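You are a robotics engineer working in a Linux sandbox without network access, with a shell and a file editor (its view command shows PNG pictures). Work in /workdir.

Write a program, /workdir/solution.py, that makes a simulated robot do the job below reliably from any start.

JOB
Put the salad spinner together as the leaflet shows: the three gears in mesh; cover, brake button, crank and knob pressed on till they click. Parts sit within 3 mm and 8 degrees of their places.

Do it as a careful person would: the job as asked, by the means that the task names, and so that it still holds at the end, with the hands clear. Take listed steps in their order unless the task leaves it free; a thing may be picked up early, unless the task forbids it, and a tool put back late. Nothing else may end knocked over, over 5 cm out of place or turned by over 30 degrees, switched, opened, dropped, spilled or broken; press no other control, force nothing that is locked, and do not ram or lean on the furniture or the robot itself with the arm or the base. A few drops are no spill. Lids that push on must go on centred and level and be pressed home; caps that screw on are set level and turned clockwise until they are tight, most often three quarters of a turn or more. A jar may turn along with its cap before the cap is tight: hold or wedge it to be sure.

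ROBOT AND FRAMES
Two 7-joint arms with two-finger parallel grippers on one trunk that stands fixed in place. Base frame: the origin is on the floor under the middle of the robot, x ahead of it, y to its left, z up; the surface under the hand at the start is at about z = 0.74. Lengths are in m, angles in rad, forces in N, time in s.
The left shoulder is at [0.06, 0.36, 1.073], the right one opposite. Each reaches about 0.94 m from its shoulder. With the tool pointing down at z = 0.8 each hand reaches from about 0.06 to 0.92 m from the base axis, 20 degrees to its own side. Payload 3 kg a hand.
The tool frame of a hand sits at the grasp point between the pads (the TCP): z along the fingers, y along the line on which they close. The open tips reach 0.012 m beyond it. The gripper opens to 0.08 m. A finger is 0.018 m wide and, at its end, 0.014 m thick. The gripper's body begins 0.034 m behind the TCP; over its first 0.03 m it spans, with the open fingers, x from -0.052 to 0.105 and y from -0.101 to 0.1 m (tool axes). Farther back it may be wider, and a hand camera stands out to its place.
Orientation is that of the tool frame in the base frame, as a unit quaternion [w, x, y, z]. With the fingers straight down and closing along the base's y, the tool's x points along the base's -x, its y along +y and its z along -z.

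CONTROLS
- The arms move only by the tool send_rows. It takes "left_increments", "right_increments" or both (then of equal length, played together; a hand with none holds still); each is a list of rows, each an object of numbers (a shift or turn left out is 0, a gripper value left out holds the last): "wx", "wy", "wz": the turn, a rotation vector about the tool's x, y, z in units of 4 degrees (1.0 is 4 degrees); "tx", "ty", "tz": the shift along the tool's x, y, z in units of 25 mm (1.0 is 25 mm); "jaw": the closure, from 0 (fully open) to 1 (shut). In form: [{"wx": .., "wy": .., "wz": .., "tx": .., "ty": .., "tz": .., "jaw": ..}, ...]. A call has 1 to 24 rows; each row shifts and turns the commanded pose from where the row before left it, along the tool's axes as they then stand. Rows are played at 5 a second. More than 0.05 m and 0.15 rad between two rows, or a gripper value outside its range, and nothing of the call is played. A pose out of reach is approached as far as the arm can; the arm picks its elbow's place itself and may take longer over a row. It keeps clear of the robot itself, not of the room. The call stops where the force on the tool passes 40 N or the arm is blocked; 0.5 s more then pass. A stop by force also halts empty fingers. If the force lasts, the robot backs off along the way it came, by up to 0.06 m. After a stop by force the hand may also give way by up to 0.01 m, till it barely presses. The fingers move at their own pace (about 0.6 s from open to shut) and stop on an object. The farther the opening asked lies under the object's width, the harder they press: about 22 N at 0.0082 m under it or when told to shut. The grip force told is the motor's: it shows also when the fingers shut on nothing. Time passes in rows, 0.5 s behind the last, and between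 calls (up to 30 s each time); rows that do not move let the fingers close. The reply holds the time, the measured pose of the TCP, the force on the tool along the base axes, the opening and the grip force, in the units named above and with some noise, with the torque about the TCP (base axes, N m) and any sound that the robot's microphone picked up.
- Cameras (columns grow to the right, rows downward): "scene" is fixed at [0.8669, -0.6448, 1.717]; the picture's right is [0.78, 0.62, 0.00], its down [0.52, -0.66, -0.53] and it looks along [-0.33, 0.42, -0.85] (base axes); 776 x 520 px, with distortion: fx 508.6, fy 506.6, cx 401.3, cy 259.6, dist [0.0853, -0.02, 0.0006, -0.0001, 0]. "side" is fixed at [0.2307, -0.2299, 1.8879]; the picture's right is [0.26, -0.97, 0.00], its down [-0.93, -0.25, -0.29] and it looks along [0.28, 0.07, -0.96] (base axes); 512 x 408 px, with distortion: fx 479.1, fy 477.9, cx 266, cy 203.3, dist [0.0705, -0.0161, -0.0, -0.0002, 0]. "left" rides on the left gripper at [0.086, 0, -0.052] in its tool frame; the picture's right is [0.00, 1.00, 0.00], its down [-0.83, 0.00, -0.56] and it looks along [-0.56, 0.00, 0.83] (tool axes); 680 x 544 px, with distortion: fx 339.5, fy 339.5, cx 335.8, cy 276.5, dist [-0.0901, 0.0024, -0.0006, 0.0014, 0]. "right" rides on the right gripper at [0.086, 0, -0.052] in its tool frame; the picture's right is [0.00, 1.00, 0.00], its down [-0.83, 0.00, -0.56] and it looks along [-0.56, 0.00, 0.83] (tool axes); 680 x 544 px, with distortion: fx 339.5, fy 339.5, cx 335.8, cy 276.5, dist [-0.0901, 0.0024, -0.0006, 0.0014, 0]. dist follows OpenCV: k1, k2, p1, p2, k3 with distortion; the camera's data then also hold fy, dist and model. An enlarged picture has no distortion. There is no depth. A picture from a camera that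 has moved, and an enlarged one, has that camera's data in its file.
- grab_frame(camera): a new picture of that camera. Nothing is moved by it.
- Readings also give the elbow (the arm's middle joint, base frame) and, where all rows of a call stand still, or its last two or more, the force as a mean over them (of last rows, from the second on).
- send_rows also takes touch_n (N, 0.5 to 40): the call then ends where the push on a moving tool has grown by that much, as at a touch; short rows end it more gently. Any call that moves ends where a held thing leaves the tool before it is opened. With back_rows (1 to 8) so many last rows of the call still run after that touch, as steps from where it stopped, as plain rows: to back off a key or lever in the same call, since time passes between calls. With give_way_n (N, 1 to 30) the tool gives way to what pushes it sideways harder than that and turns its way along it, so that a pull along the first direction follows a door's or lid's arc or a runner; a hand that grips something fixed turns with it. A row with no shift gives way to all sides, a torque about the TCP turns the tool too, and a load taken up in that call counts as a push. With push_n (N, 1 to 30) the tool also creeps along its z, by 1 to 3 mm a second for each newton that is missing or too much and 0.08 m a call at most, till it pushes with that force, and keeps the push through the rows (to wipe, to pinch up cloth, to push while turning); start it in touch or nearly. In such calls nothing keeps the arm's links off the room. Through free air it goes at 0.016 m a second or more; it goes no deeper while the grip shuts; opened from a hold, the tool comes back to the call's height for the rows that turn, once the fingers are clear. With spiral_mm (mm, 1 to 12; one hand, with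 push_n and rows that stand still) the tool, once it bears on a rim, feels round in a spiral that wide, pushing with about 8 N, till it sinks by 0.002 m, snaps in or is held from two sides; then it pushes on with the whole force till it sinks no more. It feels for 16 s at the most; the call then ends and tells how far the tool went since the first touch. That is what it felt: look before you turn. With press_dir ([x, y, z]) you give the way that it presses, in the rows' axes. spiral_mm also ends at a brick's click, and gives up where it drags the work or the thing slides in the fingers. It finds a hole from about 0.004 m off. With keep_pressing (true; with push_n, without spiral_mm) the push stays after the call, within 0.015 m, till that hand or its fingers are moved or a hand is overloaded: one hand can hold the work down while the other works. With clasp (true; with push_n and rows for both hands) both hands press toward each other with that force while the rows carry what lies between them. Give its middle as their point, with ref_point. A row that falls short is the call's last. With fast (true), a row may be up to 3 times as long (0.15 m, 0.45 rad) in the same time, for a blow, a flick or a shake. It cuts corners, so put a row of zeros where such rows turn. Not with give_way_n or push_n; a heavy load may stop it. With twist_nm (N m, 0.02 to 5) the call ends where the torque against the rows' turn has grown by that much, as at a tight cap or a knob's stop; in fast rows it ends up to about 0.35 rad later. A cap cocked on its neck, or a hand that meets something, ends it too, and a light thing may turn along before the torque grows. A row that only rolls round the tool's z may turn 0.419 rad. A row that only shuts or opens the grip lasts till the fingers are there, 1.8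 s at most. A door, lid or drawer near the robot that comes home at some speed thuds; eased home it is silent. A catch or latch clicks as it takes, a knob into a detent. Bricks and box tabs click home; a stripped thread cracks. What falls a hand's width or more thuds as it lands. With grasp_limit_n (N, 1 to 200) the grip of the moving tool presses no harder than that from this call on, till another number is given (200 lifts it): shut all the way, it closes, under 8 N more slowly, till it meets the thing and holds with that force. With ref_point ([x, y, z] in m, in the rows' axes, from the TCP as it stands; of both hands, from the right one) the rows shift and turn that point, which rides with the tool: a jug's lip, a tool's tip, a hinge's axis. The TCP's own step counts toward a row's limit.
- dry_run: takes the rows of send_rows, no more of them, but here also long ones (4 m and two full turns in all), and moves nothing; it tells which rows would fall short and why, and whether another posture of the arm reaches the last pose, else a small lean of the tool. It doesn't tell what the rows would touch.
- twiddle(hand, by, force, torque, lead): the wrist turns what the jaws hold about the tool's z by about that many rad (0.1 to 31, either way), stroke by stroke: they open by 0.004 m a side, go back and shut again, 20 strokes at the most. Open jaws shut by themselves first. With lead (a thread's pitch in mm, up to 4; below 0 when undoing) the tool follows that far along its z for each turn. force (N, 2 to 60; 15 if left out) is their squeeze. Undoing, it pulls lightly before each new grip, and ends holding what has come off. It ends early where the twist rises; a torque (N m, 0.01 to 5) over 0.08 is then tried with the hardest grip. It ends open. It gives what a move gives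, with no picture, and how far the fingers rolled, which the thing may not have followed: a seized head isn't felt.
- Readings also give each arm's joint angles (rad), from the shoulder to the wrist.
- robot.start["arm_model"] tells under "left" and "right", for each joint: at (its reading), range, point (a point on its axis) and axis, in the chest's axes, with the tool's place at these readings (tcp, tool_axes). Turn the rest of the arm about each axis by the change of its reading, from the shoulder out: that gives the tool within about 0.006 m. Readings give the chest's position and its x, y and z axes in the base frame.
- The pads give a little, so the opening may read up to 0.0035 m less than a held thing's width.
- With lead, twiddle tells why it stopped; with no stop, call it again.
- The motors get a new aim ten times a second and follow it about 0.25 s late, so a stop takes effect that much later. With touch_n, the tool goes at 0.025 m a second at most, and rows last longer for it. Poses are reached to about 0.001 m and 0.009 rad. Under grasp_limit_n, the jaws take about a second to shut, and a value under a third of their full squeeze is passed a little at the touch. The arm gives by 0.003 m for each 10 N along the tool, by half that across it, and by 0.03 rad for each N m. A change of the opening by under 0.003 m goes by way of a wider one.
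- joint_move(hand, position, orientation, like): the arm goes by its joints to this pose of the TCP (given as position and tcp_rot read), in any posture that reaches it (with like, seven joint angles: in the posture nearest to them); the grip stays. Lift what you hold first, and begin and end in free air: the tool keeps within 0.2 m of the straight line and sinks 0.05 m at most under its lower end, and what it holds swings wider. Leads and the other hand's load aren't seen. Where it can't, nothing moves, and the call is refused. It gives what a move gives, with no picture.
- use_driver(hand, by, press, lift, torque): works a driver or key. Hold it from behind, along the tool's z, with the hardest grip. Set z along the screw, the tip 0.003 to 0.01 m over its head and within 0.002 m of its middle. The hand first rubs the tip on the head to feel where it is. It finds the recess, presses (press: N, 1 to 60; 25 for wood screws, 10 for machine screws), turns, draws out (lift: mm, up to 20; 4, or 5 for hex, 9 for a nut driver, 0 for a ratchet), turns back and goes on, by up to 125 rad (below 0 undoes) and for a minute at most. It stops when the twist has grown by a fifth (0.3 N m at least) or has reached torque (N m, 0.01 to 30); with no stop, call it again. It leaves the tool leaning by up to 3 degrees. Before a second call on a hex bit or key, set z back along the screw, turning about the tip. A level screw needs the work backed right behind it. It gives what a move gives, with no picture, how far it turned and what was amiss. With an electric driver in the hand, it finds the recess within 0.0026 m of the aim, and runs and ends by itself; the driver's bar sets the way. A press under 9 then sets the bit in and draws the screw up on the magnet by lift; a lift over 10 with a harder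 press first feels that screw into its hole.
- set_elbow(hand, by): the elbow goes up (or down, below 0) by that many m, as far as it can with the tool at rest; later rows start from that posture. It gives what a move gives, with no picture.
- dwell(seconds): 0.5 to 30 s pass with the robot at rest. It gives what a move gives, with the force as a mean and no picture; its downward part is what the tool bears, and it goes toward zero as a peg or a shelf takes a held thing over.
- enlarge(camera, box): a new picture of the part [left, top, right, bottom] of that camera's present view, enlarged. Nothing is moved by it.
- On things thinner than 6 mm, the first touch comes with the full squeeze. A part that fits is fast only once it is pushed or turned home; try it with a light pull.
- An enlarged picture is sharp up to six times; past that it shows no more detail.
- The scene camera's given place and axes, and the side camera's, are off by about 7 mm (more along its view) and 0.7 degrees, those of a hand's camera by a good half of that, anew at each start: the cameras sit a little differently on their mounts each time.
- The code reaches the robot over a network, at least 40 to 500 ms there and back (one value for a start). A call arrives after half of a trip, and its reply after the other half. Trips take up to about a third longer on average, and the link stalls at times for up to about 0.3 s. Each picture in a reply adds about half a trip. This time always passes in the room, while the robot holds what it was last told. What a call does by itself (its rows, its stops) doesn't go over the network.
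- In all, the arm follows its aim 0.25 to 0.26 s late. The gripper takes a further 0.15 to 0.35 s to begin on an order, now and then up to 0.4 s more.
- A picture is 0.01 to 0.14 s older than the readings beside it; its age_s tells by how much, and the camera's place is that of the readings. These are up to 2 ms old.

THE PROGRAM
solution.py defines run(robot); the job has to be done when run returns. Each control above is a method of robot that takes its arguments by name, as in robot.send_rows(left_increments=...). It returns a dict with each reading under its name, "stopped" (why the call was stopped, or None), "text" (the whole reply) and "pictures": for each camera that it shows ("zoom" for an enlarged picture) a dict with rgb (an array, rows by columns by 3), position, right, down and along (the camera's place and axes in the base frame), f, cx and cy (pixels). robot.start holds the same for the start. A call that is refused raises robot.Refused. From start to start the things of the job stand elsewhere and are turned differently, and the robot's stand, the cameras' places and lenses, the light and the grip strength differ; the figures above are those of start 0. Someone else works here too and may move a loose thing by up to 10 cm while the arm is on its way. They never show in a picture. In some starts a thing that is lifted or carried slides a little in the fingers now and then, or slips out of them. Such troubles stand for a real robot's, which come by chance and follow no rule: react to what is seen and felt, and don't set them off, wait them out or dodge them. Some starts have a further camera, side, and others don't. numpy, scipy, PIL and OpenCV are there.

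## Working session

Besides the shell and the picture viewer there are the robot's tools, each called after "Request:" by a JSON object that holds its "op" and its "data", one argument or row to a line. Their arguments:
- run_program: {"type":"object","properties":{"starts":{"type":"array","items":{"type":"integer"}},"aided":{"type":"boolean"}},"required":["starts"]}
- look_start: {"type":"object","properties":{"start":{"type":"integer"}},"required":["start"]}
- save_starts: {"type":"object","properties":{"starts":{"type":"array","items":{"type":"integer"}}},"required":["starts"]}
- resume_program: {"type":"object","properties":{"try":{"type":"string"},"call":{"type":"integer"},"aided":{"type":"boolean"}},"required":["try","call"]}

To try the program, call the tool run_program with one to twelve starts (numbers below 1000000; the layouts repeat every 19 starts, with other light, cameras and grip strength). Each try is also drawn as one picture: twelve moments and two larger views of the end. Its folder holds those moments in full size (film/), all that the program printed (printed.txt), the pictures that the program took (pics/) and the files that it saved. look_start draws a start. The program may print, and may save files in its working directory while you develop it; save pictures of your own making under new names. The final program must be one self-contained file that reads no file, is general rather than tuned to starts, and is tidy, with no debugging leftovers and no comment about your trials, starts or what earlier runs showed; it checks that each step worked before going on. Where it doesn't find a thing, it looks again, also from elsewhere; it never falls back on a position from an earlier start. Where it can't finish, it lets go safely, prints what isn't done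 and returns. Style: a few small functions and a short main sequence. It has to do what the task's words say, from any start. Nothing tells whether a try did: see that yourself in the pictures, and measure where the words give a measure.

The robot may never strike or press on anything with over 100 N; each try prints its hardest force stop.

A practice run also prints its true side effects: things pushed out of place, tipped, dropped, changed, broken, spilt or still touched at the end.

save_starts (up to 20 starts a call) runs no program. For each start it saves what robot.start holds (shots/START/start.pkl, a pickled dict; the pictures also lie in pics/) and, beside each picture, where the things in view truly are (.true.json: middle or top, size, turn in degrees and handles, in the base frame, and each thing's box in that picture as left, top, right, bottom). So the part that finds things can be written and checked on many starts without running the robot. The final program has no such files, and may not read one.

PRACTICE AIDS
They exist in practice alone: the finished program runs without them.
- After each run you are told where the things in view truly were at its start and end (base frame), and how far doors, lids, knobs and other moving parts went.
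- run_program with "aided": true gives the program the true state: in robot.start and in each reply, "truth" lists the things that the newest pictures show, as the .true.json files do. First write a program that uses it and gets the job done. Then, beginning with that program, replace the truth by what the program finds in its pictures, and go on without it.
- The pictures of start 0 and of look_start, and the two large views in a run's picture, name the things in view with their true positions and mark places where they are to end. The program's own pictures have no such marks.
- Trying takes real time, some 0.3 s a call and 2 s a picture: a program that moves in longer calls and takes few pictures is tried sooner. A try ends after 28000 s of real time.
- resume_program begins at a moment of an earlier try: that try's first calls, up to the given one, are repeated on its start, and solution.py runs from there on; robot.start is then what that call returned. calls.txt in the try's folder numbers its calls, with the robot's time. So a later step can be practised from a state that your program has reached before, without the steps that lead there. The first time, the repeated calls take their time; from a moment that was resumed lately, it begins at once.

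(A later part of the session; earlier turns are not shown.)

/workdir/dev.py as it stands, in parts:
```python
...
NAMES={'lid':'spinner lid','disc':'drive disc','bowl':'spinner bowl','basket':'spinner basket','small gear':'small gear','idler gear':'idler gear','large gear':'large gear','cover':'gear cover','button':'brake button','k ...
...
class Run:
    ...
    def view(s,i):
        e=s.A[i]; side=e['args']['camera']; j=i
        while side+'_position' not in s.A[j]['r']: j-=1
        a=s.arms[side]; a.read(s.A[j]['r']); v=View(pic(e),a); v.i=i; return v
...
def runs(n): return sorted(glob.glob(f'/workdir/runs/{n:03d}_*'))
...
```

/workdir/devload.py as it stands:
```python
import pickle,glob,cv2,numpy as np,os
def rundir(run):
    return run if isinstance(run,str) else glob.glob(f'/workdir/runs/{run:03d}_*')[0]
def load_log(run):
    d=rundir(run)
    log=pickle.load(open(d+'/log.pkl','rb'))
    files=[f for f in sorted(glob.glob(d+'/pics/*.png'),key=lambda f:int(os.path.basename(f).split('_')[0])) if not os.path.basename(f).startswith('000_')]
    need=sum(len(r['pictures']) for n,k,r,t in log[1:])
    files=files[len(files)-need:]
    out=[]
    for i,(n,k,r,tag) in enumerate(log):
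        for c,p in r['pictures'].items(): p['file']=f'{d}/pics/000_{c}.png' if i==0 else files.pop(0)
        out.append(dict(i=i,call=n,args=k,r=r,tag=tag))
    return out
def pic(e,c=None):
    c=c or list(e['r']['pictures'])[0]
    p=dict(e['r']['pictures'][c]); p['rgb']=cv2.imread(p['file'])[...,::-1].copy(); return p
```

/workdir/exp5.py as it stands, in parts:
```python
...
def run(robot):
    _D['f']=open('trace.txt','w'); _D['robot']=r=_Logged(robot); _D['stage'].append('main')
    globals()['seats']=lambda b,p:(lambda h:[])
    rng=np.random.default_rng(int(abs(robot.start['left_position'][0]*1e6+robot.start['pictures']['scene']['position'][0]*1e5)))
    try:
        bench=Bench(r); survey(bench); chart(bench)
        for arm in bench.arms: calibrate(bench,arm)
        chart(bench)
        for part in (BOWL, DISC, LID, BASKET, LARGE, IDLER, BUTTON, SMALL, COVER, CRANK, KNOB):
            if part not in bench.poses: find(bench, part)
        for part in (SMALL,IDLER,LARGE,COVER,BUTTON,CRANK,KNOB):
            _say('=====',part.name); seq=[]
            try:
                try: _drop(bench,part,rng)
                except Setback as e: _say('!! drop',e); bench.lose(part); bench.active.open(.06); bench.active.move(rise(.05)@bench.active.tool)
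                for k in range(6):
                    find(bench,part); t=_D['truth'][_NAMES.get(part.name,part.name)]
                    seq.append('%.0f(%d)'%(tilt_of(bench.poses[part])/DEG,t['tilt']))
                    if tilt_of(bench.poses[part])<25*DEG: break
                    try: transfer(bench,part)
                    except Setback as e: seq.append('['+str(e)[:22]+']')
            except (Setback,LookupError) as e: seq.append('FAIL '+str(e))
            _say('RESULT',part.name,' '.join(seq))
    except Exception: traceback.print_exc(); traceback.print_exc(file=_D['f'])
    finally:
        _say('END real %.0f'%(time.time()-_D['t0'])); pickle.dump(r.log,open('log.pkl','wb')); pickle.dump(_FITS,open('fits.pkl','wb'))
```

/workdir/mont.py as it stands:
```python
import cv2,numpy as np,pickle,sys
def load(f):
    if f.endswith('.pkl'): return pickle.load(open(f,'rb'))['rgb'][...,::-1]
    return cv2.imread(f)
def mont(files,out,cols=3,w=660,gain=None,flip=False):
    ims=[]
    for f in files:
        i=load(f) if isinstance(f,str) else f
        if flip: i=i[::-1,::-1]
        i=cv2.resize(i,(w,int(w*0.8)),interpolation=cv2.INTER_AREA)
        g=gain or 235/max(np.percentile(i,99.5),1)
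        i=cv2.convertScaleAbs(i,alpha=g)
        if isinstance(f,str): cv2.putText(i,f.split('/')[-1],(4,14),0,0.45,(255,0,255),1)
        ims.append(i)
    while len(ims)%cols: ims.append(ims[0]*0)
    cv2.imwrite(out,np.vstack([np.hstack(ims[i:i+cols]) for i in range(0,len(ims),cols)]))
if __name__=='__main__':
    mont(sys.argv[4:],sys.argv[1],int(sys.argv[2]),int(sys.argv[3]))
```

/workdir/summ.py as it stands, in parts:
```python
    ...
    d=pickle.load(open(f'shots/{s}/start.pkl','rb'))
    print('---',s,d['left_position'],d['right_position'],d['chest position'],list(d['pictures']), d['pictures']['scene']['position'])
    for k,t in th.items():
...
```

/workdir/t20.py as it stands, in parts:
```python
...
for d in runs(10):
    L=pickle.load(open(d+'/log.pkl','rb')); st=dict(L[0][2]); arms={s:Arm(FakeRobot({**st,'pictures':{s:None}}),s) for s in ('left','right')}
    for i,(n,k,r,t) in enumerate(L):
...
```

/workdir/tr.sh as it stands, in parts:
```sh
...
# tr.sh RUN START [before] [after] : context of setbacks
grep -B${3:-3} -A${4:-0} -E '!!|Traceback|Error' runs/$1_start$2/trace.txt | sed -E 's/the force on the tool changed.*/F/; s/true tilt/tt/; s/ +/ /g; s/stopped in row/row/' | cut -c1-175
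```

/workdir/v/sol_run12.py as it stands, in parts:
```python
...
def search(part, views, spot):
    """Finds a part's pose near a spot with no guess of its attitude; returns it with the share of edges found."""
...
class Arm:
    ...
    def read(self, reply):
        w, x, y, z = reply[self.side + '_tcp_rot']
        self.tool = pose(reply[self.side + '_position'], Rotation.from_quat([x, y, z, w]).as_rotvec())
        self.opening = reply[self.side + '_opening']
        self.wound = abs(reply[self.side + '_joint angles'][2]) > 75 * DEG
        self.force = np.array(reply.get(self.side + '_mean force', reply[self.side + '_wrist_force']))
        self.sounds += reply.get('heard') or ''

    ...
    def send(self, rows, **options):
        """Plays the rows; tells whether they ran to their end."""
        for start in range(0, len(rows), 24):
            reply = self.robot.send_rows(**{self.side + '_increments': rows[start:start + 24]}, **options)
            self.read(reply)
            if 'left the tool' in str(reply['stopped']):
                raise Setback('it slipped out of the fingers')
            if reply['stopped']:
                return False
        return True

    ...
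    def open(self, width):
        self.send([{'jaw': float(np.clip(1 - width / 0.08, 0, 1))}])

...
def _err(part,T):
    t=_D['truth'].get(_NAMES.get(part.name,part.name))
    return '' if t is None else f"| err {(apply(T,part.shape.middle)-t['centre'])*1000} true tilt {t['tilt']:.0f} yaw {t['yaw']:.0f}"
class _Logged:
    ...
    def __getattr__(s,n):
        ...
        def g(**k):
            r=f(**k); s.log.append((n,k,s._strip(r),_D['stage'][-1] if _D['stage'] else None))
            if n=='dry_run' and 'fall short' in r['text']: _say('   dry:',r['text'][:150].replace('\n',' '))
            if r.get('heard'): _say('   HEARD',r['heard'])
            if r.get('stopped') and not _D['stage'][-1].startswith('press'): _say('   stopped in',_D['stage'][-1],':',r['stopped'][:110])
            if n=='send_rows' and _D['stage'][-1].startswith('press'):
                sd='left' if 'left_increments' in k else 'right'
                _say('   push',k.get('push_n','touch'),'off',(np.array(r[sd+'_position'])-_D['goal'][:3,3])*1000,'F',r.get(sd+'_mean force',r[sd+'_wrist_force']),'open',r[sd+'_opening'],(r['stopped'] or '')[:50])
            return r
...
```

Request:
{"op": "run_program", "data": {
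  "starts": [0,1,3,4,6,7,13,15],
  "aided": true
}}

```text
start 0: the program ran to its end; ended at 986 s after 481 calls; force stops 0; side effects: none; picture: runs/013_start0/film.png
truly, at the start (base frame, m): spinner bowl middle [0.596, -0.099, 0.784], turned -89.0 degrees; spinner basket middle [0.656, 0.299, 0.786], turned -14.0 degrees; drive disc middle [0.667, 0.09, 0.775], turned -180.0 degrees; spinner lid middle [0.632, -0.307, 0.768], turned -176.0 degrees; small gear middle [0.418, 0.33, 0.744], turned -113.0 degrees; idler gear middle [0.452, 0.071, 0.754], turned -156.0 degrees; large gear middle [0.519, 0.118, 0.772], turned 176.0 degrees; gear cover middle [0.666, -0.553, 0.769], turned -113.0 degrees; brake button middle [0.541, -0.526, 0.763], turned 44.0 degrees; spinner crank middle [0.441, -0.102, 0.753], turned -64.0 degrees; spinner knob middle [0.557, -0.448, 0.766], turned 38.0 degrees; prep board middle [0.59, 0.179, 0.746], turned -91.0 degrees; prep board middle [0.587, -0.37, 0.746], turned -91.0 degrees; spinner leaflet middle [0.873, -0.023, 0.873], turned -93.0 degrees
truly, at the end (base frame, m): spinner bowl middle [0.596, -0.099, 0.784], turned -89.0 degrees; spinner basket middle [0.656, 0.299, 0.786], turned -14.0 degrees; drive disc middle [0.667, 0.09, 0.775], turned -180.0 degrees; spinner lid middle [0.632, -0.306, 0.768], turned -176.0 degrees; small gear middle [0.384, 0.291, 0.744], turned -116.0 degrees; idler gear middle [0.504, 0.154, 0.757], turned 153.0 degrees; large gear middle [0.582, 0.124, 0.772], turned 107.0 degrees; gear cover middle [0.666, -0.553, 0.769], turned -113.0 degrees; brake button middle [0.478, -0.257, 0.763], turned 38.0 degrees; spinner crank middle [0.577, -0.388, 0.765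], turned 141.0 degrees; spinner knob middle [0.506, -0.257, 0.764], turned -33.0 degrees; prep board middle [0.587, -0.37, 0.746], turned -91.0 degrees

start 1: the program ran to its end; ended at 837 s after 430 calls; force stops 0; side effects: none; picture: runs/013_start1/film.png
truly, at the start (base frame, m): spinner bowl middle [0.589, 0.005, 0.784], turned -90.0 degrees; spinner basket middle [0.641, 0.426, 0.786], turned 77.0 degrees; drive disc middle [0.634, 0.191, 0.775], turned -90.0 degrees; spinner lid middle [0.626, -0.193, 0.768], turned -90.0 degrees; small gear middle [0.427, 0.372, 0.744], turned -28.0 degrees; idler gear middle [0.453, 0.454, 0.752], turned 22.0 degrees; large gear middle [0.437, 0.075, 0.76], turned 38.0 degrees; gear cover middle [0.714, -0.405, 0.769], turned -55.0 degrees; brake button middle [0.458, -0.309, 0.763], turned -102.0 degrees; spinner crank middle [0.404, -0.112, 0.753], turned -74.0 degrees; spinner knob middle [0.411, -0.237, 0.752], turned -99.0 degrees; prep board middle [0.584, 0.281, 0.746], turned -90.0 degrees; prep board middle [0.584, -0.271, 0.746], turned -90.0 degrees
truly, at the end (base frame, m): spinner bowl middle [0.675, 0.001, 0.784], turned -86.0 degrees; spinner basket middle [0.641, 0.426, 0.786], turned 77.0 degrees; drive disc middle [0.634, 0.191, 0.775], turned -90.0 degrees; spinner lid middle [0.626, -0.193, 0.768], turned -90.0 degrees; small gear middle [0.434, 0.318, 0.744], turned -33.0 degrees; idler gear middle [0.522, 0.311, 0.757], turned 66.0 degrees; large gear middle [0.507, 0.242, 0.772], turned 82.0 degrees; gear cover middle [0.482, -0.349, 0.771], turned -56.0 degrees; brake button middle [0.459, -0.328, 0.762], turned -109.0 degrees; spinner crank middle [0.473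, -0.183, 0.765], turned 43.0 degrees; spinner knob middle [0.441, -0.063, 0.754], turned 68.0 degrees; prep board middle [0.584, -0.271, 0.746], turned -90.0 degrees; prep board middle [0.584, 0.281, 0.746], turned -90.0 degrees

start 3: the program ran to its end; ended at 842 s after 432 calls; force stops 0; side effects: none; picture: runs/013_start3/film.png
truly, at the start (base frame, m): spinner bowl middle [0.546, -0.044, 0.784], turned -89.0 degrees; spinner basket middle [0.584, 0.362, 0.786], turned -132.0 degrees; drive disc middle [0.584, 0.141, 0.775], turned -90.0 degrees; spinner lid middle [0.575, -0.237, 0.768], turned -90.0 degrees; small gear middle [0.412, 0.449, 0.744], turned -47.0 degrees; idler gear middle [0.385, 0.397, 0.745], turned 89.0 degrees; large gear middle [0.451, 0.133, 0.772], turned -144.0 degrees; gear cover middle [0.645, -0.428, 0.771], turned 104.0 degrees; brake button middle [0.696, -0.287, 0.751], turned -25.0 degrees; spinner crank middle [0.363, -0.033, 0.753], turned 19.0 degrees; spinner knob middle [0.518, -0.522, 0.754], turned -57.0 degrees; prep board middle [0.534, 0.231, 0.746], turned -90.0 degrees; prep board middle [0.533, -0.316, 0.746], turned -90.0 degrees; spinner leaflet middle [0.828, -0.062, 0.873], turned -89.0 degrees
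truly, at the end (base frame, m): spinner bowl middle [0.546, -0.044, 0.784], turned -89.0 degrees; spinner basket middle [0.584, 0.362, 0.786], turned -132.0 degrees; drive disc middle [0.584, 0.141, 0.775], turned -90.0 degrees; spinner lid middle [0.575, -0.237, 0.768], turned -90.0 degrees; small gear middle [0.439, 0.262, 0.756], turned 140.0 degrees; idler gear middle [0.536, 0.215, 0.757], turned 100.0 degrees; large gear middle [0.478, 0.202, 0.772], turned 144.0 degrees; gear cover middle [0.447, -0.42, 0.771], turned 71.0 degrees; brake button middle [0.587, -0.309, 0.772], turned -95.0 degrees; spinner crank middle [0.497, 0.229, 0.765], turned -40.0 degrees; spinner knob middle [0.424, 0.15, 0.766], turned 15.0 degrees; prep board middle [0.534, 0.231, 0.746], turned -90.0 degrees; spinner leaflet middle [0.828, -0.062, 0.873], turned -89.0 degrees

start 4: the program ran to its end; ended at 941 s after 448 calls; force stops 1, the hardest at 40 N; side effects: spinner brake on the floor; picture: runs/013_start4/film.png
truly, at the start (base frame, m): spinner bowl middle [0.639, -0.095, 0.784], turned -90.0 degrees; spinner basket middle [0.694, 0.37, 0.783], turned -165.0 degrees; drive disc middle [0.684, 0.091, 0.775], turned -90.0 degrees; spinner lid middle [0.676, -0.293, 0.768], turned -90.0 degrees; small gear middle [0.45, 0.096, 0.744], turned 48.0 degrees; idler gear middle [0.475, 0.035, 0.745], turned -171.0 degrees; large gear middle [0.514, 0.386, 0.76], turned -34.0 degrees; gear cover middle [0.703, -0.576, 0.767], turned -115.0 degrees; brake button middle [0.486, -0.488, 0.751], turned 95.0 degrees; spinner crank middle [0.467, -0.243, 0.753], turned 8.0 degrees; spinner knob middle [0.557, -0.337, 0.766], turned 55.0 degrees;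 prep board middle [0.634, 0.181, 0.746], turned -90.0 degrees; prep board middle [0.634, -0.371, 0.746], turned -90.0 degrees
truly, at the end (base frame, m): spinner bowl middle [0.592, -0.044, 0.784], turned -125.0 degrees; spinner basket middle [0.698, 0.382, 0.783], turned -164.0 degrees; drive disc middle [0.688, 0.101, 0.775], turned -90.0 degrees; spinner lid middle [0.676, -0.293, 0.768], turned -90.0 degrees; small gear middle [0.571, 0.114, 0.756], turned -30.0 degrees; idler gear middle [0.475, 0.035, 0.745], turned -171.0 degrees; large gear middle [0.616, 0.216, 0.772], turned -5.0 degrees; gear cover middle [0.57, -0.377, 0.784], turned -166.0 degrees; brake button middle [0.5, -0.866, 0.011], turned 31.0 degrees; spinner crank middle [0.476, -0.061, 0.753], turned 60.0 degrees; spinner knob middle [0.558, -0.334, 0.766], turned 53.0 degrees

start 6: the program ran to its end; ended at 1357 s after 666 calls; force stops 0; side effects: spinner pinion on the floor; picture: runs/013_start6/film.png
truly, at the start (base frame, m): spinner bowl middle [0.631, -0.043, 0.784], turned -90.0 degrees; spinner basket middle [0.682, 0.319, 0.786], turned -90.0 degrees; drive disc middle [0.684, 0.141, 0.775], turned -90.0 degrees; spinner lid middle [0.679, -0.245, 0.768], turned -91.0 degrees; small gear middle [0.757, 0.466, 0.744], turned 58.0 degrees; idler gear middle [0.493, -0.024, 0.745], turned -154.0 degrees; large gear middle [0.504, 0.255, 0.772], turned -28.0 degrees; gear cover middle [0.639, -0.482, 0.771], turned -120.0 degrees; brake button middle [0.738, -0.377, 0.763], turned -39.0 degrees; spinner crank middle [0.448, -0.258, 0.753], turned 107.0 degrees; spinner knob middle [0.556, -0.169, 0.766], turned -89.0 degrees; prep board middle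 [0.635, -0.322, 0.746], turned -91.0 degrees; prep board middle [0.634, 0.231, 0.746], turned -90.0 degrees; spinner leaflet middle [0.931, -0.073, 0.873], turned -98.0 degrees
truly, at the end (base frame, m): spinner bowl middle [0.631, -0.043, 0.784], turned -90.0 degrees; spinner basket middle [0.689, 0.329, 0.786], turned -90.0 degrees; drive disc middle [0.69, 0.152, 0.775], turned -90.0 degrees; spinner lid middle [0.679, -0.245, 0.768], turned -91.0 degrees; small gear middle [0.461, 1.019, 0.013], turned 67.0 degrees; idler gear middle [0.584, 0.168, 0.757], turned -143.0 degrees; large gear middle [0.563, 0.251, 0.772], turned 10.0 degrees; gear cover middle [0.46, -0.319, 0.766], turned -161.0 degrees; brake button middle [0.459, -0.181, 0.751], turned 167.0 degrees; spinner crank middle [0.445, -0.25, 0.753], turned 105.0 degrees; spinner knob middle [0.529, 0.128, 0.766], turned -120.0 degrees; prep board middle [0.648, 0.253, 0.746], turned -90.0 degrees; spinner leaflet middle [0.931, -0.073, 0.873], turned -98.0 degrees

start 7: the program ran to its end; ended at 1166 s after 512 calls; force stops 0; side effects: spinner knob on the floor; picture: runs/013_start7/film.png
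truly, at the start (base frame, m): spinner bowl middle [0.595, -0.037, 0.784], turned -84.0 degrees; spinner basket middle [0.622, 0.355, 0.786], turned 158.0 degrees; drive disc middle [0.638, 0.155, 0.775], turned -90.0 degrees; spinner lid middle [0.618, -0.243, 0.768], turned -90.0 degrees; small gear middle [0.398, 0.277, 0.744], turned -169.0 degrees; idler gear middle [0.413, 0.173, 0.745], turned 43.0 degrees; large gear middle [0.447, -0.052, 0.76], turned 23.0 degrees; gear cover middle [0.547, -0.516, 0.766], turned -177.0 degrees; brake button middle [0.395, -0.234, 0.751], turned 142.0 degrees; spinner crank middle [0.453, -0.356, 0.765], turned -60.0 degrees; spinner knob middle [0.594, -0.412, 0.766], turned -28.0 degrees; prep board middle [0.588, 0.245, 0.746], turned -90.0 degrees; prep board middle [0.576, -0.321, 0.746], turned -90.0 degrees
truly, at the end (base frame, m): spinner bowl middle [0.595, -0.037, 0.784], turned -84.0 degrees; spinner basket middle [0.622, 0.355, 0.786], turned 158.0 degrees; drive disc middle [0.638, 0.155, 0.775], turned -90.0 degrees; spinner lid middle [0.619, -0.243, 0.768], turned -90.0 degrees; small gear middle [0.497, 0.187, 0.756], turned 66.0 degrees; idler gear middle [0.484, 0.209, 0.757], turned -11.0 degrees; large gear middle [0.536, -0.322, 0.772], turned -2.0 degrees; gear cover middle [0.528, -0.288, 0.783], turned 161.0 degrees; brake button middle [1.159, -0.214, 0.75], turned -160.0 degrees; spinner crank middle [0.477, -0.382, 0.765], turned 81.0 degrees; spinner knob middle [-0.551, -1.001, 0.012], turned 32.0 degrees; prep board middle [0.588, 0.245, 0.746], turned -90.0 degrees; spinner leaflet middle [0.895, -0.039, 0.873], turned -76.0 degrees; prep board middle [0.576, -0.321, 0.746], turned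 -90.0 degrees

start 13: the program ran to its end; ended at 911 s after 447 calls; force stops 0; side effects: spinner pinion on the floor; picture: runs/013_start13/film.png
truly, at the start (base frame, m): spinner bowl middle [0.677, -0.005, 0.784], turned -96.0 degrees; spinner basket middle [0.824, 0.376, 0.786], turned -11.0 degrees; drive disc middle [0.654, 0.2, 0.775], turned -178.0 degrees; spinner lid middle [0.719, -0.235, 0.768], turned 103.0 degrees; small gear middle [0.501, 0.328, 0.744], turned 156.0 degrees; idler gear middle [0.691, 0.441, 0.757], turned -71.0 degrees; large gear middle [0.572, 0.428, 0.772], turned 123.0 degrees; gear cover middle [0.583, -0.5, 0.766], turned -43.0 degrees; brake button middle [0.529, 0.11, 0.751], turned 70.0 degrees; spinner crank middle [0.502, 0.053, 0.753], turned 77.0 degrees; spinner knob middle [0.802, -0.378, 0.766], turned -17.0 degrees; prep board middle [0.674, -0.287, 0.746], turned -91.0 degrees; prep board middle [0.7, 0.277, 0.746], turned -88.0 degrees
truly, at the end (base frame, m): spinner bowl middle [0.677, -0.005, 0.784], turned -96.0 degrees; spinner basket middle [0.824, 0.376, 0.786], turned -11.0 degrees; drive disc middle [0.654, 0.2, 0.775], turned -178.0 degrees; spinner lid middle [0.719, -0.235, 0.768], turned 103.0 degrees; small gear middle [-1.731, 0.984, 0.013], turned 177.0 degrees; idler gear middle [0.515, 0.19, 0.745], turned -27.0 degrees; large gear middle [0.613, 0.345, 0.772], turned 144.0 degrees; gear cover middle [0.583, -0.5, 0.766], turned -43.0 degrees; brake button middle [0.59, 0.109, 0.762], turned 5.0 degrees; spinner crank middle [0.534, 0.125, 0.75], turned 73.0 degrees; spinner knob middle [0.7, -0.283, 0.774], turned -59.0 degrees; prep board middle [0.7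, 0.277, 0.746], turned -88.0 degrees; spinner leaflet middle [0.988, -0.05, 0.873], turned -80.0 degrees; prep board middle [0.674, -0.287, 0.746], turned -91.0 degrees

start 15: the program ran to its end; ended at 1010 s after 485 calls; force stops 0; side effects: spinner brake on the floor; picture: runs/013_start15/film.png
truly, at the start (base frame, m): spinner bowl middle [0.583, -0.148, 0.784], turned -87.0 degrees; spinner basket middle [0.655, 0.275, 0.786], turned 17.0 degrees; drive disc middle [0.634, 0.041, 0.775], turned -90.0 degrees; spinner lid middle [0.626, -0.343, 0.768], turned -90.0 degrees; small gear middle [0.404, 0.136, 0.744], turned 74.0 degrees; idler gear middle [0.48, 0.242, 0.757], turned 51.0 degrees; large gear middle [0.41, -0.135, 0.76], turned -97.0 degrees; gear cover middle [0.496, -0.621, 0.767], turned -94.0 degrees; brake button middle [0.427, -0.457, 0.751], turned -31.0 degrees; spinner crank middle [0.441, -0.295, 0.761], turned -172.0 degrees; spinner knob middle [0.511, -0.474, 0.766], turned 12.0 degrees; prep board middle [0.584, -0.421, 0.746], turned -90.0 degrees; prep board middle [0.584, 0.131, 0.746], turned -90.0 degrees
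truly, at the end (base frame, m): spinner bowl middle [0.583, -0.148, 0.784], turned -87.0 degrees; spinner basket middle [0.655, 0.275, 0.786], turned 17.0 degrees; drive disc middle [0.634, 0.041, 0.775], turned -90.0 degrees; spinner lid middle [0.626, -0.343, 0.768], turned -90.0 degrees; small gear middle [0.496, 0.158, 0.756], turned -45.0 degrees; idler gear middle [0.537, 0.134, 0.757], turned -30.0 degrees; large gear middle [0.562, 0.153, 0.777], turned -142.0 degrees; gear cover middle [0.496, -0.621, 0.767], turned -94.0 degrees; brake button middle [-0.11, -0.135, 0.011], turned 123.0 degrees; spinner crank middle [0.513, 0.117, 0.77], turned -115.0 degrees; spinner knob middle [0.507, -0.478, 0.766], turned -10.0 degrees; prep board middle [0.584, -0.421, 0.746], turned -90.0 degrees
```

```bash
cd /workdir; for d in runs/013_*; do echo "-- ${d#runs/013_} $(grep END $d/trace.txt | sed 's/.*END//')"; grep -E 'RESULT|!! drop' $d/trace.txt | sed -E 's/^ *[0-9]+ #([0-9]+) +(RESULT)?/\1/' | cut -c1-190; done
```

```text
-- start0  real 1036
148 small gear 1(0)
166!! drop the way was blocked
169 idler gear FAIL the way was blocked
212 large gear 0(0)
213!! drop there is no way to take hold of it
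236 cover 10(9)
325 brake button 90(90) 52(52) 1(0)
404 crank 90(90) [it slipped out of the ] 0(0)
481 knob 89(90) [there is no way to tak] 91(90) [there is no way to tak] 92(90) [there is no way to tak] 91(90) [there is no way to tak] 91(90) [there is no way to tak] 89(90) [there is no w
-- start1  real 804
144 small gear 0(0)
183 idler gear 1(0)
223 large gear 0(0)
260 cover 1(0)
260!! drop there is no way to take hold of it
319 brake button FAIL the brake button is nowhere to be seen
335!! drop the way was blocked
357 crank 1(0)
430 knob 90(90) 1(0)
-- start13  real 994
189 small gear 180(180) [it slipped out of the ] FAIL the way was blocked
284 idler gear 180(180) 90(90) 1(0)
322 large gear 0(0)
323!! drop there is no way to take hold of it
346 cover 7(6)
378!! drop the way was blocked
381 brake button FAIL the way was blocked
399!! drop the way was blocked
402 crank FAIL the way was blocked
447 knob 133(90) [there is no way to tak] 23(90)
-- start15  real 1178
134 small gear FAIL the way was blocked
206 idler gear 180(180) FAIL the way was blocked
230 large gear FAIL the way was blocked
231!! drop there is no way to take hold of it
236 cover FAIL the way was blocked
277 brake button FAIL the way was blocked
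399 crank 90(90) 29(30) 33(33) 19(19)
485 knob 101(0) [it is no longer where ] 1(0)
-- start3  real 805
210 small gear 179(180) 90(90) 1(0)
245 idler gear 1(0)
260!! drop the way was blocked
263 large gear FAIL the way was blocked
303 cover 0(0)
341 brake button 2(180)
357!! drop the way was blocked
360 crank FAIL the way was blocked
432 knob 90(90) 1(0)
-- start4  real 1044
124!! drop the way was blocked
129 small gear FAIL the way was blocked
137!! drop the way was blocked
160 idler gear 1(0)
199 large gear 0(0)
241 cover 21(20)
300 brake button FAIL the brake button is nowhere to be seen
363 crank 90(90) [the way was blocked] 0(0)
363!! drop there is no way to take hold of it
448 knob FAIL the knob is nowhere to be seen
-- start6  real 1462
190 small gear FAIL the small gear is nowhere to be seen
206!! drop the way was blocked
211 idler gear FAIL the way was blocked
252 large gear 0(0)
291 cover 6(7)
450 brake button 89(90) 89(90) 90(90) [it slipped out of the ] 50(51) 0(0)
457!! drop it is no longer where it was seen
480 crank 0(0)
666 knob 34(35) [the fingers did not cl] 89(90) 90(90) [a finger met something] 90(90) [a finger met something] 92(90) [a finger met something] 91(90)
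-- start7  real 1277
202 small gear 180(180) 90(90) 0(0)
223!! drop the way was blocked
226 idler gear FAIL the way was blocked
267 large gear 0(0)
307 cover 15(14)
371 brake button FAIL the brake button is nowhere to be seen
410 crank 0(0)
512 knob FAIL the knob is nowhere to be seen
```

```bash
cd /workdir && cat > t25.py <<'E'
exec(open('dev.py').read())
import re
for d in runs(int(sys.argv[1])):
    L=pickle.load(open(d+'/log.pkl','rb'))
    for line in open(d+'/trace.txt'):
        if 'way was blocked' in line and ('!! drop' in line or '!! find' in line or '!! transfer' in line or '!! inspect' in line):
            i=int(re.search(r'#(\d+)',line).group(1)); 
            j=max(k for k in range(i+1) if L[k][0]=='send_rows' and ('fall' in L[k][2]['text'] or 'short' in L[k][2]['text'] or L[k][2]['stopped'] or k<i-8))
            n,k,r,t=L[j]; s='left' if 'left_increments' in k else 'right'
            txt=[x for x in r['text'].split('\n') if not re.match(r'(left_|right_|chest|clock)',x)]
            print(d[-7:],i,j,t,s[0],np.array(r[s+'_position']),np.array(r[s+'_joint angles']),' '.join(txt)[:170].replace('the force on the tool changed by as much as was asked','F'))
E
python3 t25.py 13
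```

```text
_start0 166 166 main r [0.52 0.16 0.82] [ 0.82  1.43  0.48  0.39 -0.7   1.88 -0.33] right hand out of reach, approached as far as the arm can: row 1 (row 1: the arm is stretched; short by 0.01 m and 0.105 rad) right joints allow a turn about the tool's z
_start0 169 169 survey l [0.47 0.36 1.08] [ 0.41 -0.35 -0.38  2.35 -0.12  1.31  0.1 ] left hand out of reach, approached as far as the arm can: row 12 (row 12: the arm would meet the other arm; short by 0.014 m and 0.0 rad) left joints allow a turn about t
_start1 335 335 main l [ 0.51 -0.19  0.83] [0.74 1.36 0.2  0.46 0.11 1.76 0.63] left hand out of reach, approached as far as the arm can: row 19 (row 19: the arm is stretched; short by 0.012 m and 0.105 rad) left joints allow a turn about the tool's 
start13 189 189 survey l [0.51 0.16 1.09] [ 0.66 -0.03 -0.19  2.   -0.11  1.42 -0.35] left hand out of reach, approached as far as the arm can: row 2 (row 2: the arm would meet the other arm; short by 0.013 m and 0.0 rad) left joints allow a turn about the
start13 378 378 main r [0.59 0.14 0.83] [0.72 1.32 0.06 0.51 0.01 1.68 0.16] right hand out of reach, approached as far as the arm can: row 2 (row 2: the arm is stretched; short by 0.005 m and 0.017 rad) right joints allow a turn about the tool's 
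start13 381 381 survey l [0.46 0.29 1.09] [-0.11 -0.32  0.25  2.32  0.1   1.36  0.07] left hand out of reach, approached as far as the arm can: row 14 (row 14: the arm would meet the other arm; short by 0.019 m and 0.017 rad) left joints allow a turn about
start13 399 399 main r [0.56 0.18 0.81] [ 0.85  1.39 -0.06  0.43  0.04  1.65 -0.05] right hand out of reach, approached as far as the arm can: row 14 (row 14: the arm is stretched; short by 0.006 m and 0.035 rad) right joints allow a turn about the tool'
start13 402 402 survey l [0.46 0.37 1.08] [-0.19 -0.34  0.16  2.37  0.04  1.29 -0.06] left hand out of reach, approached as far as the arm can: row 12 (row 12: the arm would meet the other arm; short by 0.023 m and 0.017 rad) left joints allow a turn about
start15 134 134 survey l [0.45 0.24 1.09] [ 0.03 -0.28  0.23  2.28  0.13  1.4   0.2 ] left hand out of reach, approached as far as the arm can: row 16 (row 16: the arm would meet the other arm; short by 0.024 m and 0.017 rad) left joints allow a turn about
start15 206 206 survey l [0.45 0.23 1.09] [ 0.11 -0.27  0.17  2.27  0.11  1.41  0.23] left hand out of reach, approached as far as the arm can: row 16 (row 16: the arm would meet the other arm; short by 0.013 m and 0.0 rad) left joints allow a turn about t
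start15 230 230 survey l [0.47 0.21 1.1 ] [ 0.12 -0.19  0.18  2.17  0.11  1.41  0.26] left hand out of reach, approached as far as the arm can: row 3 (row 3: the arm would meet the other arm; short by 0.011 m and 0.0 rad) left joints allow a turn about the
start15 236 236 survey l [0.47 0.21 1.1 ] [ 0.11 -0.2   0.19  2.17  0.12  1.41  0.26] left hand out of reach, approached as far as the arm can: row 3 (row 3: the arm would meet the other arm; short by 0.013 m and 0.0 rad) left joints allow a turn about the
start15 277 277 survey l [0.51 0.24 1.09] [ 0.07 -0.14  0.22  2.15 -0.07  1.35 -0.42] left hand out of reach, approached as far as the arm can: row 15 (row 15: the arm would meet the other arm; short by 0.018 m and 0.035 rad) left joints allow a turn about
_start3 260 260 main r [0.5  0.21 0.83] [0.85 1.32 0.06 0.52 0.13 1.71 0.41] right hand out of reach, approached as far as the arm can: row 17 (row 17: the arm is stretched; short by 0.004 m and 0.035 rad) right joints allow a turn about the tool'
_start3 263 263 survey l [0.47 0.39 1.08] [ 0.49 -0.37 -0.51  2.36 -0.19  1.29  0.09] left hand out of reach, approached as far as the arm can: row 11 (row 11: the arm would meet the other arm; short by 0.005 m and 0.0 rad) left joints allow a turn about t
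_start3 357 357 main r [0.5  0.22 0.85] [ 0.83  1.29 -0.05  0.55  0.38  1.7   0.69] right hand out of reach, approached as far as the arm can: row 13 (row 13: the arm is stretched; short by 0.02 m and 0.052 rad) right joints allow a turn about the tool's
_start3 360 360 survey l [0.47 0.37 1.08] [ 0.28 -0.34 -0.29  2.36 -0.09  1.3   0.05] left hand out of reach, approached as far as the arm can: row 12 (row 12: the arm would meet the other arm; short by 0.026 m and 0.017 rad) left joints allow a turn about
_start4 124 124 main r [0.59 0.11 0.82] [ 0.6   1.38  0.32  0.46 -0.14  1.78  0.37] right hand out of reach, approached as far as the arm can: row 18 (row 18: the arm is stretched; short by 0.008 m and 0.07 rad) right joints allow a turn about the tool's
_start4 129 129 survey l [0.45 0.21 1.1 ] [ 0.44 -0.25 -0.1   2.24  0.08  1.42  0.33] left hand out of reach, approached as far as the arm can: row 2 (row 2: the arm would meet the other arm; short by 0.013 m and 0.0 rad) left joints allow a turn about the
_start4 137 137 pick idler gear r [0.47 0.04 0.79] [ 0.56  0.55  0.18  2.11 -0.23  0.5   0.67] right joints allow a turn about the tool's z of: [2.269, -4.887] stopped in row 10 (right hand): F; the commanded pose
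_start4 356 354 set_down crank r [ 0.48 -0.04  0.76] [ 0.71  0.59  0.12  2.21 -1.59  0.88 -0.46] right joints allow a turn about the tool's z of: [2.443, -3.142] stops so far: 1, the hardest at 40 N stopped in row 19 (right hand): the force on the tool changed by as 
_start6 206 206 main r [0.59 0.16 0.83] [ 0.59  1.33  0.31  0.54 -0.01  1.6   0.78] right hand out of reach, approached as far as the arm can: row 13 (row 13: the arm is stretched; short by 0.032 m and 0.087 rad) right joints allow a turn about the tool'
_start6 211 211 survey l [0.45 0.2  1.09] [ 0.33 -0.24  0.01  2.23  0.1   1.42  0.31] left hand out of reach, approached as far as the arm can: row 2 (row 2: the arm would meet the other arm; short by 0.012 m and 0.0 rad) left joints allow a turn about the
_start7 223 223 main r [0.5  0.22 0.81] [ 0.9   1.33  0.08  0.55 -0.06  1.65  0.04] right hand out of reach, approached as far as the arm can: row 1 (row 1: the arm is stretched; short by 0.007 m and 0.105 rad) right joints allow a turn about the tool's 
_start7 226 226 survey l [0.47 0.38 1.08] [ 0.72 -0.43 -0.7   2.35 -0.26  1.32  0.18] left hand out of reach, approached as far as the arm can: row 12 (row 12: the arm would meet the other arm; short by 0.037 m and 0.017 rad) left joints allow a turn about
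```

```bash
cd /workdir && cat > t26.py <<'E'
exec(open('dev.py').read())
# moves of named things: t26.py RUN START name...
d=f'runs/{int(sys.argv[1]):03d}_start{sys.argv[2]}'; L=pickle.load(open(d+'/log.pkl','rb')); last={}
for i,(n,k,r,t) in enumerate(L):
    if 'passed' in str(r.get('stopped')) or '40 N' in str(r.get('stopped')) or 'blocked' in str(r.get('stopped')): print(i,t,r['stopped'][:150],r['left_position'],r['right_position'],r['left_wrist_force'],r['right_wrist_force'])
    for x in r.get('truth',[]):
        key=x['name']+(str(x['centre'][1]>0) if 'board' in x['name'] else '')
        if any(a in x['name'] for a in sys.argv[3:]):
            if key in last and np.linalg.norm(np.subtract(x['centre'],last[key][1]))>.003: print(key,'calls',last[key][0],'-',i,last[key][1],'->',x['centre'],'tilt',x['tilt'],[L[j][3] for j in (last[key][0],i)])
            last[key]=i,x['centre']
E
python3 t26.py 13 4 bowl board; echo; python3 t26.py 13 6 board; echo; python3 t26.py 13 1 bowl; grep -n 'stops so far' runs/013_start4/calls.txt | head -2 | cut -c1-300
```

```text
spinner bowl calls 91 - 92 [0.639, -0.095, 0.784] -> [0.565, -0.086, 0.784] tilt 0 ['find cover', 'find cover']
351 set_down crank stopped in row 23 (right hand): the force on the tool passed its limit at 40 N (the readings are from after the stop); the commanded pose is now the m [0.4967, 0.721, 1.0528] [0.4898, -0.103, 0.8151] [-0.6, 0.0, 0.8] [-0.2, 0.3, -0.3]
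spinner bowl calls 350 - 351 [0.565, -0.086, 0.784] -> [0.582, -0.049, 0.784] tilt 0 ['pick crank', 'set_down crank']
prep boardTrue calls 319 - 351 [0.634, 0.181, 0.746] -> [0.637, 0.188, 0.746] tilt 0 ['survey', 'set_down crank']
spinner bowl calls 352 - 353 [0.582, -0.049, 0.784] -> [0.589, -0.045, 0.784] tilt 0 ['choose', 'set_down crank']
prep boardTrue calls 352 - 353 [0.637, 0.188, 0.746] -> [0.639, 0.193, 0.746] tilt 0 ['choose', 'set_down crank']
spinner bowl calls 356 - 357 [0.589, -0.045, 0.784] -> [0.592, -0.044, 0.784] tilt 0 ['let_go crank', 'find crank']

prep boardTrue calls 588 - 589 [0.634, 0.231, 0.746] -> [0.639, 0.238, 0.746] tilt 0 ['pick knob', 'free_hand knob']
prep boardTrue calls 612 - 613 [0.639, 0.238, 0.746] -> [0.644, 0.245, 0.746] tilt 0 ['pick knob', 'free_hand knob']
prep boardTrue calls 636 - 637 [0.644, 0.245, 0.746] -> [0.648, 0.253, 0.746] tilt 0 ['pick knob', 'free_hand knob']

spinner bowl calls 62 - 63 [0.589, 0.005, 0.784] -> [0.665, 0.001, 0.784] tilt 0 ['find large gear', 'find large gear']
spinner bowl calls 63 - 64 [0.665, 0.001, 0.784] -> [0.675, 0.001, 0.784] tilt 0 ['find large gear', 'find large gear']
```

```bash
cd /workdir && sed -n '/===== knob/,$p' runs/013_start6/trace.txt | sed -E 's/the force on the tool changed.*/F/; s/true tilt/tt/; s/ +/ /g; s/stopped in row/row/' | cut -c1-190 | head -40; echo; sed -n '/===== knob/,$p' runs/013_start0/trace.txt | sed -E 's/the force on the tool changed.*/F/; s/true tilt/tt/; s/ +/ /g; s/stopped in row/row/' | cut -c1-190 | head -12
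```

```text
 978 #480 ===== knob
 978 #480 choose right 71 None None 0s
 987 #481 choose left 98 None None 0s
 987 #482 choose right 71 tool tilt 5 lean 5 head 61 -> [ 536. -186. 752.] yaw 0.0 tilt 0.0 head 62 turn None [-0.1 -0.3 19.5] 0s
 997 #487 fit knob 1 moved [ 0. -0. -0.] yaw -1.3 tilt 0.3 q 0.69 | err [ 0.5 -0.3 -0.9] tt 0 yaw -89
 1009 #495 picked knob opening 23.3 off [ 0.2 -0. -0.3]
 1045 #513 survey done
 1055 #519 search knob l [610.6 157.1 763.2] yaw 15.9 tilt 135.2 q 0.20 8s | err [ 35.2 482.4 -15.7] tt 35 yaw -125
 1078 #527 search knob r [ 558.7 -326.1 757.5] yaw 2.8 tilt 34.0 q 0.71 2s | err [-0. -0.6 -0. ] tt 35 yaw -125
 1078 #527 choose right 93 None None 0s
 1085 #528 choose left 6 None None 0s
 1085 #529 choose right 93 tool tilt 34 lean 0 head 34 -> [ 536. -186. 752.] yaw 0.0 tilt 0.0 head 31 turn None [ 0. 0. 19.5] 0s
 1095 #534 fit knob 1 moved [-0.5 -0.6 0.5] yaw 1.1 tilt 35.0 q 0.68 | err [-0.3 -1. 0.3] tt 35 yaw -125
 1111 #544 !! transfer knob the fingers did not close on it
 1120 #551 search knob r [ 576.5 -310.3 763.4] yaw -15.2 tilt 89.2 q 0.58 4s | err [ 0.3 -0.2 -0.4] tt 90 yaw -90
 1120 #551 choose right 20 None None 0s
 1120 #552 choose right 20 tool tilt 16 lean 85 head 181 -> [518. 125.4 745. ] yaw -60.0 tilt 30.0 head 151 turn None [-8.2 -4.8 16.8] 0s
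 1132 #556 fit knob 1 moved [0.3 0. 0.7] yaw 0.3 tilt 90.5 q 0.68 | err [ 0.6 -0.1 -0. ] tt 90 yaw -90
 1144 #564 picked knob opening 22.9 off [-0.4 -0. 1.4]
 1153 #567 stopped in set_down knob : row 11 (right hand): F
 1167 #576 search knob r [530.3 117.9 763.9] yaw 106.7 tilt 89.6 q 0.50 4s | err [ 0.4 0. -0. ] tt 90 yaw -120
 1167 #576 choose right 75 None None 0s
 1182 #578 choose left 54 None None 0s
 1182 #579 choose right 75 tool tilt 25 lean 70 head 148 -> [520.9 123.9 742.6] yaw 120.0 tilt 15.0 head 149 turn None [ 4.1 2.3 17.7] 0s
 1195 #585 fit knob 1 moved [-0.6 0.7 -0.8] yaw -0.0 tilt 89.5 q 0.66 | err [-0.2 0.7 -0.8] tt 90 yaw -120
 1200 #588 stopped in pick knob : row 9 (right hand): F
 1204 #590 !! transfer knob a finger met something
 1213 #597 search knob r [531.8 120.8 763.2] yaw 2.2 tilt 90.3 q 0.63 3s | err [-0.1 0. -0.8] tt 90 yaw -120
 1213 #597 choose right 73 None None 0s
 1223 #598 choose left 56 None None 0s
 1223 #599 choose right 73 tool tilt 29 lean 65 head 147 -> [520.6 123. 742.5] yaw 30.0 tilt 15.0 head 164 turn None [-4.1 4.3 18.7] 0s
 1239 #606 fit knob 1 moved [-0.1 -0. 0. ] yaw -0.2 tilt 89.5 q 0.65 | err [-0.3 -0. -0.6] tt 90 yaw -120
 1248 #612 stopped in pick knob : row 8 (right hand): F
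 1251 #614 !! transfer knob a finger met something
 1260 #621 search knob r [533.6 122.8 764.3] yaw 127.3 tilt 91.9 q 0.54 3s | err [-0.3 -0.9 -0.2] tt 90 yaw -120
 1260 #621 choose right 75 None None 0s
 1270 #622 choose left 57 None None 0s
 1270 #623 choose right 75 tool tilt 35 lean 60 head 147 -> [521.8 122.9 741.7] yaw 150.0 tilt 10.0 head 159 turn None [ 5.6 0.9 19.3] 0s
 1286 #630 fit knob 1 moved [-0.1 0.8 -1.1] yaw -0.7 tilt 90.1 q 0.59 | err [-0.5 -0.3 -0.8] tt 90 yaw -120
 1294 #636 stopped in pick knob : row 8 (right hand): F

 825 #404 ===== knob
 825 #404 choose right 316 None None 0s
 825 #405 choose right 316 tool tilt 0 lean 0 head 54 -> [ 424. -182. 740.] yaw 0.0 tilt 0.0 head 50 turn None [ 0. 0. 19.5] 1s
 837 #409 fit knob 1 moved [ 0. -0.2 -0.5] yaw 0.4 tilt 0.3 q 0.73 | err [-0.4 -0.1 0.1] tt 0 yaw 38
 850 #417 picked knob opening 23.4 off [-0.3 -0. 0.3]
 890 #437 survey done
 904 #445 search knob r [480.4 138.3 730.7] yaw -97.8 tilt 60.0 q 0.10 8s | err [-16.5 403.2 -26.4] tt 90 yaw -33
 921 #451 search knob r [ 512.8 -245. 764.5] yaw -74.4 tilt 89.5 q 0.51 4s | err [-0.7 0.4 0.6] tt 90 yaw -33
 921 #451 !! transfer knob there is no way to take hold of it
 935 #457 search knob r [ 513.3 -245.1 764.2] yaw -7.5 tilt 90.5 q 0.50 4s | err [-0.3 0.3 0.1] tt 90 yaw -33
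 935 #457 !! transfer knob there is no way to take hold of it
 947 #463 search knob r [ 513.1 -245. 764.8] yaw -66.9 tilt 91.5 q 0.52 3s | err [-0.4 0.4 0.4] tt 90 yaw -33
```

```bash
cd /workdir && for d in runs/013_* runs/012_*; do echo -n "${d#runs/0} "; grep ' chart' $d/trace.txt | awk '{printf "%s ", $4}'; echo -n "; "; done; echo; cat > t27.py <<'E'
exec(open('dev.py').read())
# real slips: height and where the part came to rest
for d in runs(8)+runs(10)+runs(12)+runs(13):
    L=pickle.load(open(d+'/log.pkl','rb'))
    for i,(n,k,r,t) in enumerate(L):
        if 'left the tool' in str(r.get('stopped')):
            s='left' if 'left_increments' in k else 'right'; name=t.split(' ',1)[1] if ' ' in t else t; name=NAMES.get(name,name)
            p0=np.array(L[i-1][2].get(s+'_position',[0,0,0])); p=np.array(r[s+'_position'])
            nxt=[x for e in L[i+3:i+45] for x in e[2].get('truth',[]) if x['name']==name]
            print(d[-11:],t,r['stopped'][11:18],'lifted %.0f moved %.0f z %.0f'%(1000*(p-p0)[2],1000*np.linalg.norm((p-p0)[:2]),1000*(p[2]-.74)),nxt and ('landed %.0f mm away, tilt %d z %.0f'%(1000*np.linalg.norm((nxt[0]['centre']-p)[:2]),nxt[0]['tilt'],1000*(nxt[0]['centre'][2]-.74))))
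E
python3 t27.py; for s in 13 15; do sed -n '/===== knob/,$p' runs/013_start$s/trace.txt | grep search | sed -E 's/true tilt/tt/; s/ +/ /g' | cut -c1-150; done; grep 'search brake' runs/013_start3/trace.txt | cut -c1-150
```

```text
13_start0 2 2 ; 13_start1 2 2 ; 13_start13 2 2 ; 13_start15 2 2 ; 13_start3 2 2 ; 13_start4 2 2 ; 13_start6 1 1 ; 13_start7 2 2 ; 12_start13 2 2 ; 12_start14 2 2 ; 12_start15 2 2 ; 12_start16 2 2 ; 12_start17 2 2 ; 12_start19 2 2 ; 12_start20 2 2 ; 12_start28 3 2 ; 12_start29 2 2 ; 12_start4 2 2 ; 12_start5 2 2 ; 12_start7 2 2 ; 
/008_start0 set_down knob row 11  lifted 888 moved 607 z 148 landed 219 mm away, tilt 23 z 141
010_start18 insert disc row 9 ( lifted 95 moved 24 z 135 landed 24 mm away, tilt 0 z 35
010_start18 insert disc row 8 ( lifted 78 moved 1 z 118 landed 3 mm away, tilt 0 z 35
010_start18 insert cover row 23  lifted 113 moved 265 z 164 landed 67 mm away, tilt 0 z 31
/010_start2 insert idler gear row 9 ( lifted 38 moved 64 z 53 landed 86 mm away, tilt 0 z 5
/010_start8 insert cover row 11  lifted 34 moved 69 z 84 landed 65 mm away, tilt 7 z 27
/010_start8 insert crank row 13  lifted 105 moved 51 z 130 landed 43 mm away, tilt 0 z 25
012_start15 insert lid row 9 ( lifted 89 moved 3 z 124 landed 3 mm away, tilt 0 z 28
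012_start17 insert idler gear row 13  lifted 125 moved 191 z 149 landed 254 mm away, tilt 123 z 14
012_start28 insert cover row 15  lifted 145 moved 301 z 195 landed 168 mm away, tilt 0 z 31
012_start29 insert disc row 8 ( lifted 77 moved 3 z 117 landed 2 mm away, tilt 0 z 35
/013_start0 set_down crank row 10  lifted 73 moved 103 z 102 landed 109 mm away, tilt 0 z 25
013_start13 set_down small gear row 24  lifted 23 moved 201 z 51 landed 2392 mm away, tilt 90 z -727
/013_start6 set_down brake button row 9 ( lifted -46 moved 1 z 57 landed 8 mm away, tilt 51 z 10
 891 #441 search knob r [583.9 104.4 768.7] yaw -109.1 tilt 133.0 q 0.38 9s | err [-107.3 392.4 -14.8] tt 90 yaw -59
 911 #447 search knob r [588.6 107.9 759.6] yaw -8.3 tilt 22.8 q 0.35 8s | err [-116.2 388.5 -1.6] tt 90 yaw -59
 894 #437 search knob r [521.5 142.4 738.9] yaw 24.6 tilt 19.1 q 0.28 9s | err [ 14.7 615.8 -14. ] tt 0 yaw -10
 912 #443 search knob r [ 495.5 -595.1 794.9] yaw 16.0 tilt 100.6 q 0.33 10s | err [ -11.1 -130.8 26.4] tt 0 yaw -10
 975 #473 search knob r [520. 142.1 743.2] yaw 58.7 tilt 21.9 q 0.30 10s | err [ 14.3 615.1 -9.9] tt 0 yaw -10
 995 #479 search knob r [ 494.9 -613.3 790.2] yaw -41.2 tilt 165.3 q 0.32 9s | err [ -10. -132.5 10.8] tt 0 yaw -10
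 1010 #485 search knob r [ 506.7 -477.9 752.1] yaw 4.7 tilt 0.5 q 0.66 0s | err [-0.3 0.3 -0. ] tt 0 yaw -10
  158 #82   search brake button r [ 695.5 -288.   739.8] yaw -12.8 tilt 2.7 q 0.62 0s | err [-0.2 -0.7 -0.2] true tilt 0 yaw -25
  664 #341  search brake button r [ 587.6 -309.1  754.8] yaw 2.3 tilt 1.6 q 0.61 0s | err [ 0.5  0.2 -6.1] true tilt 180 yaw -95
```

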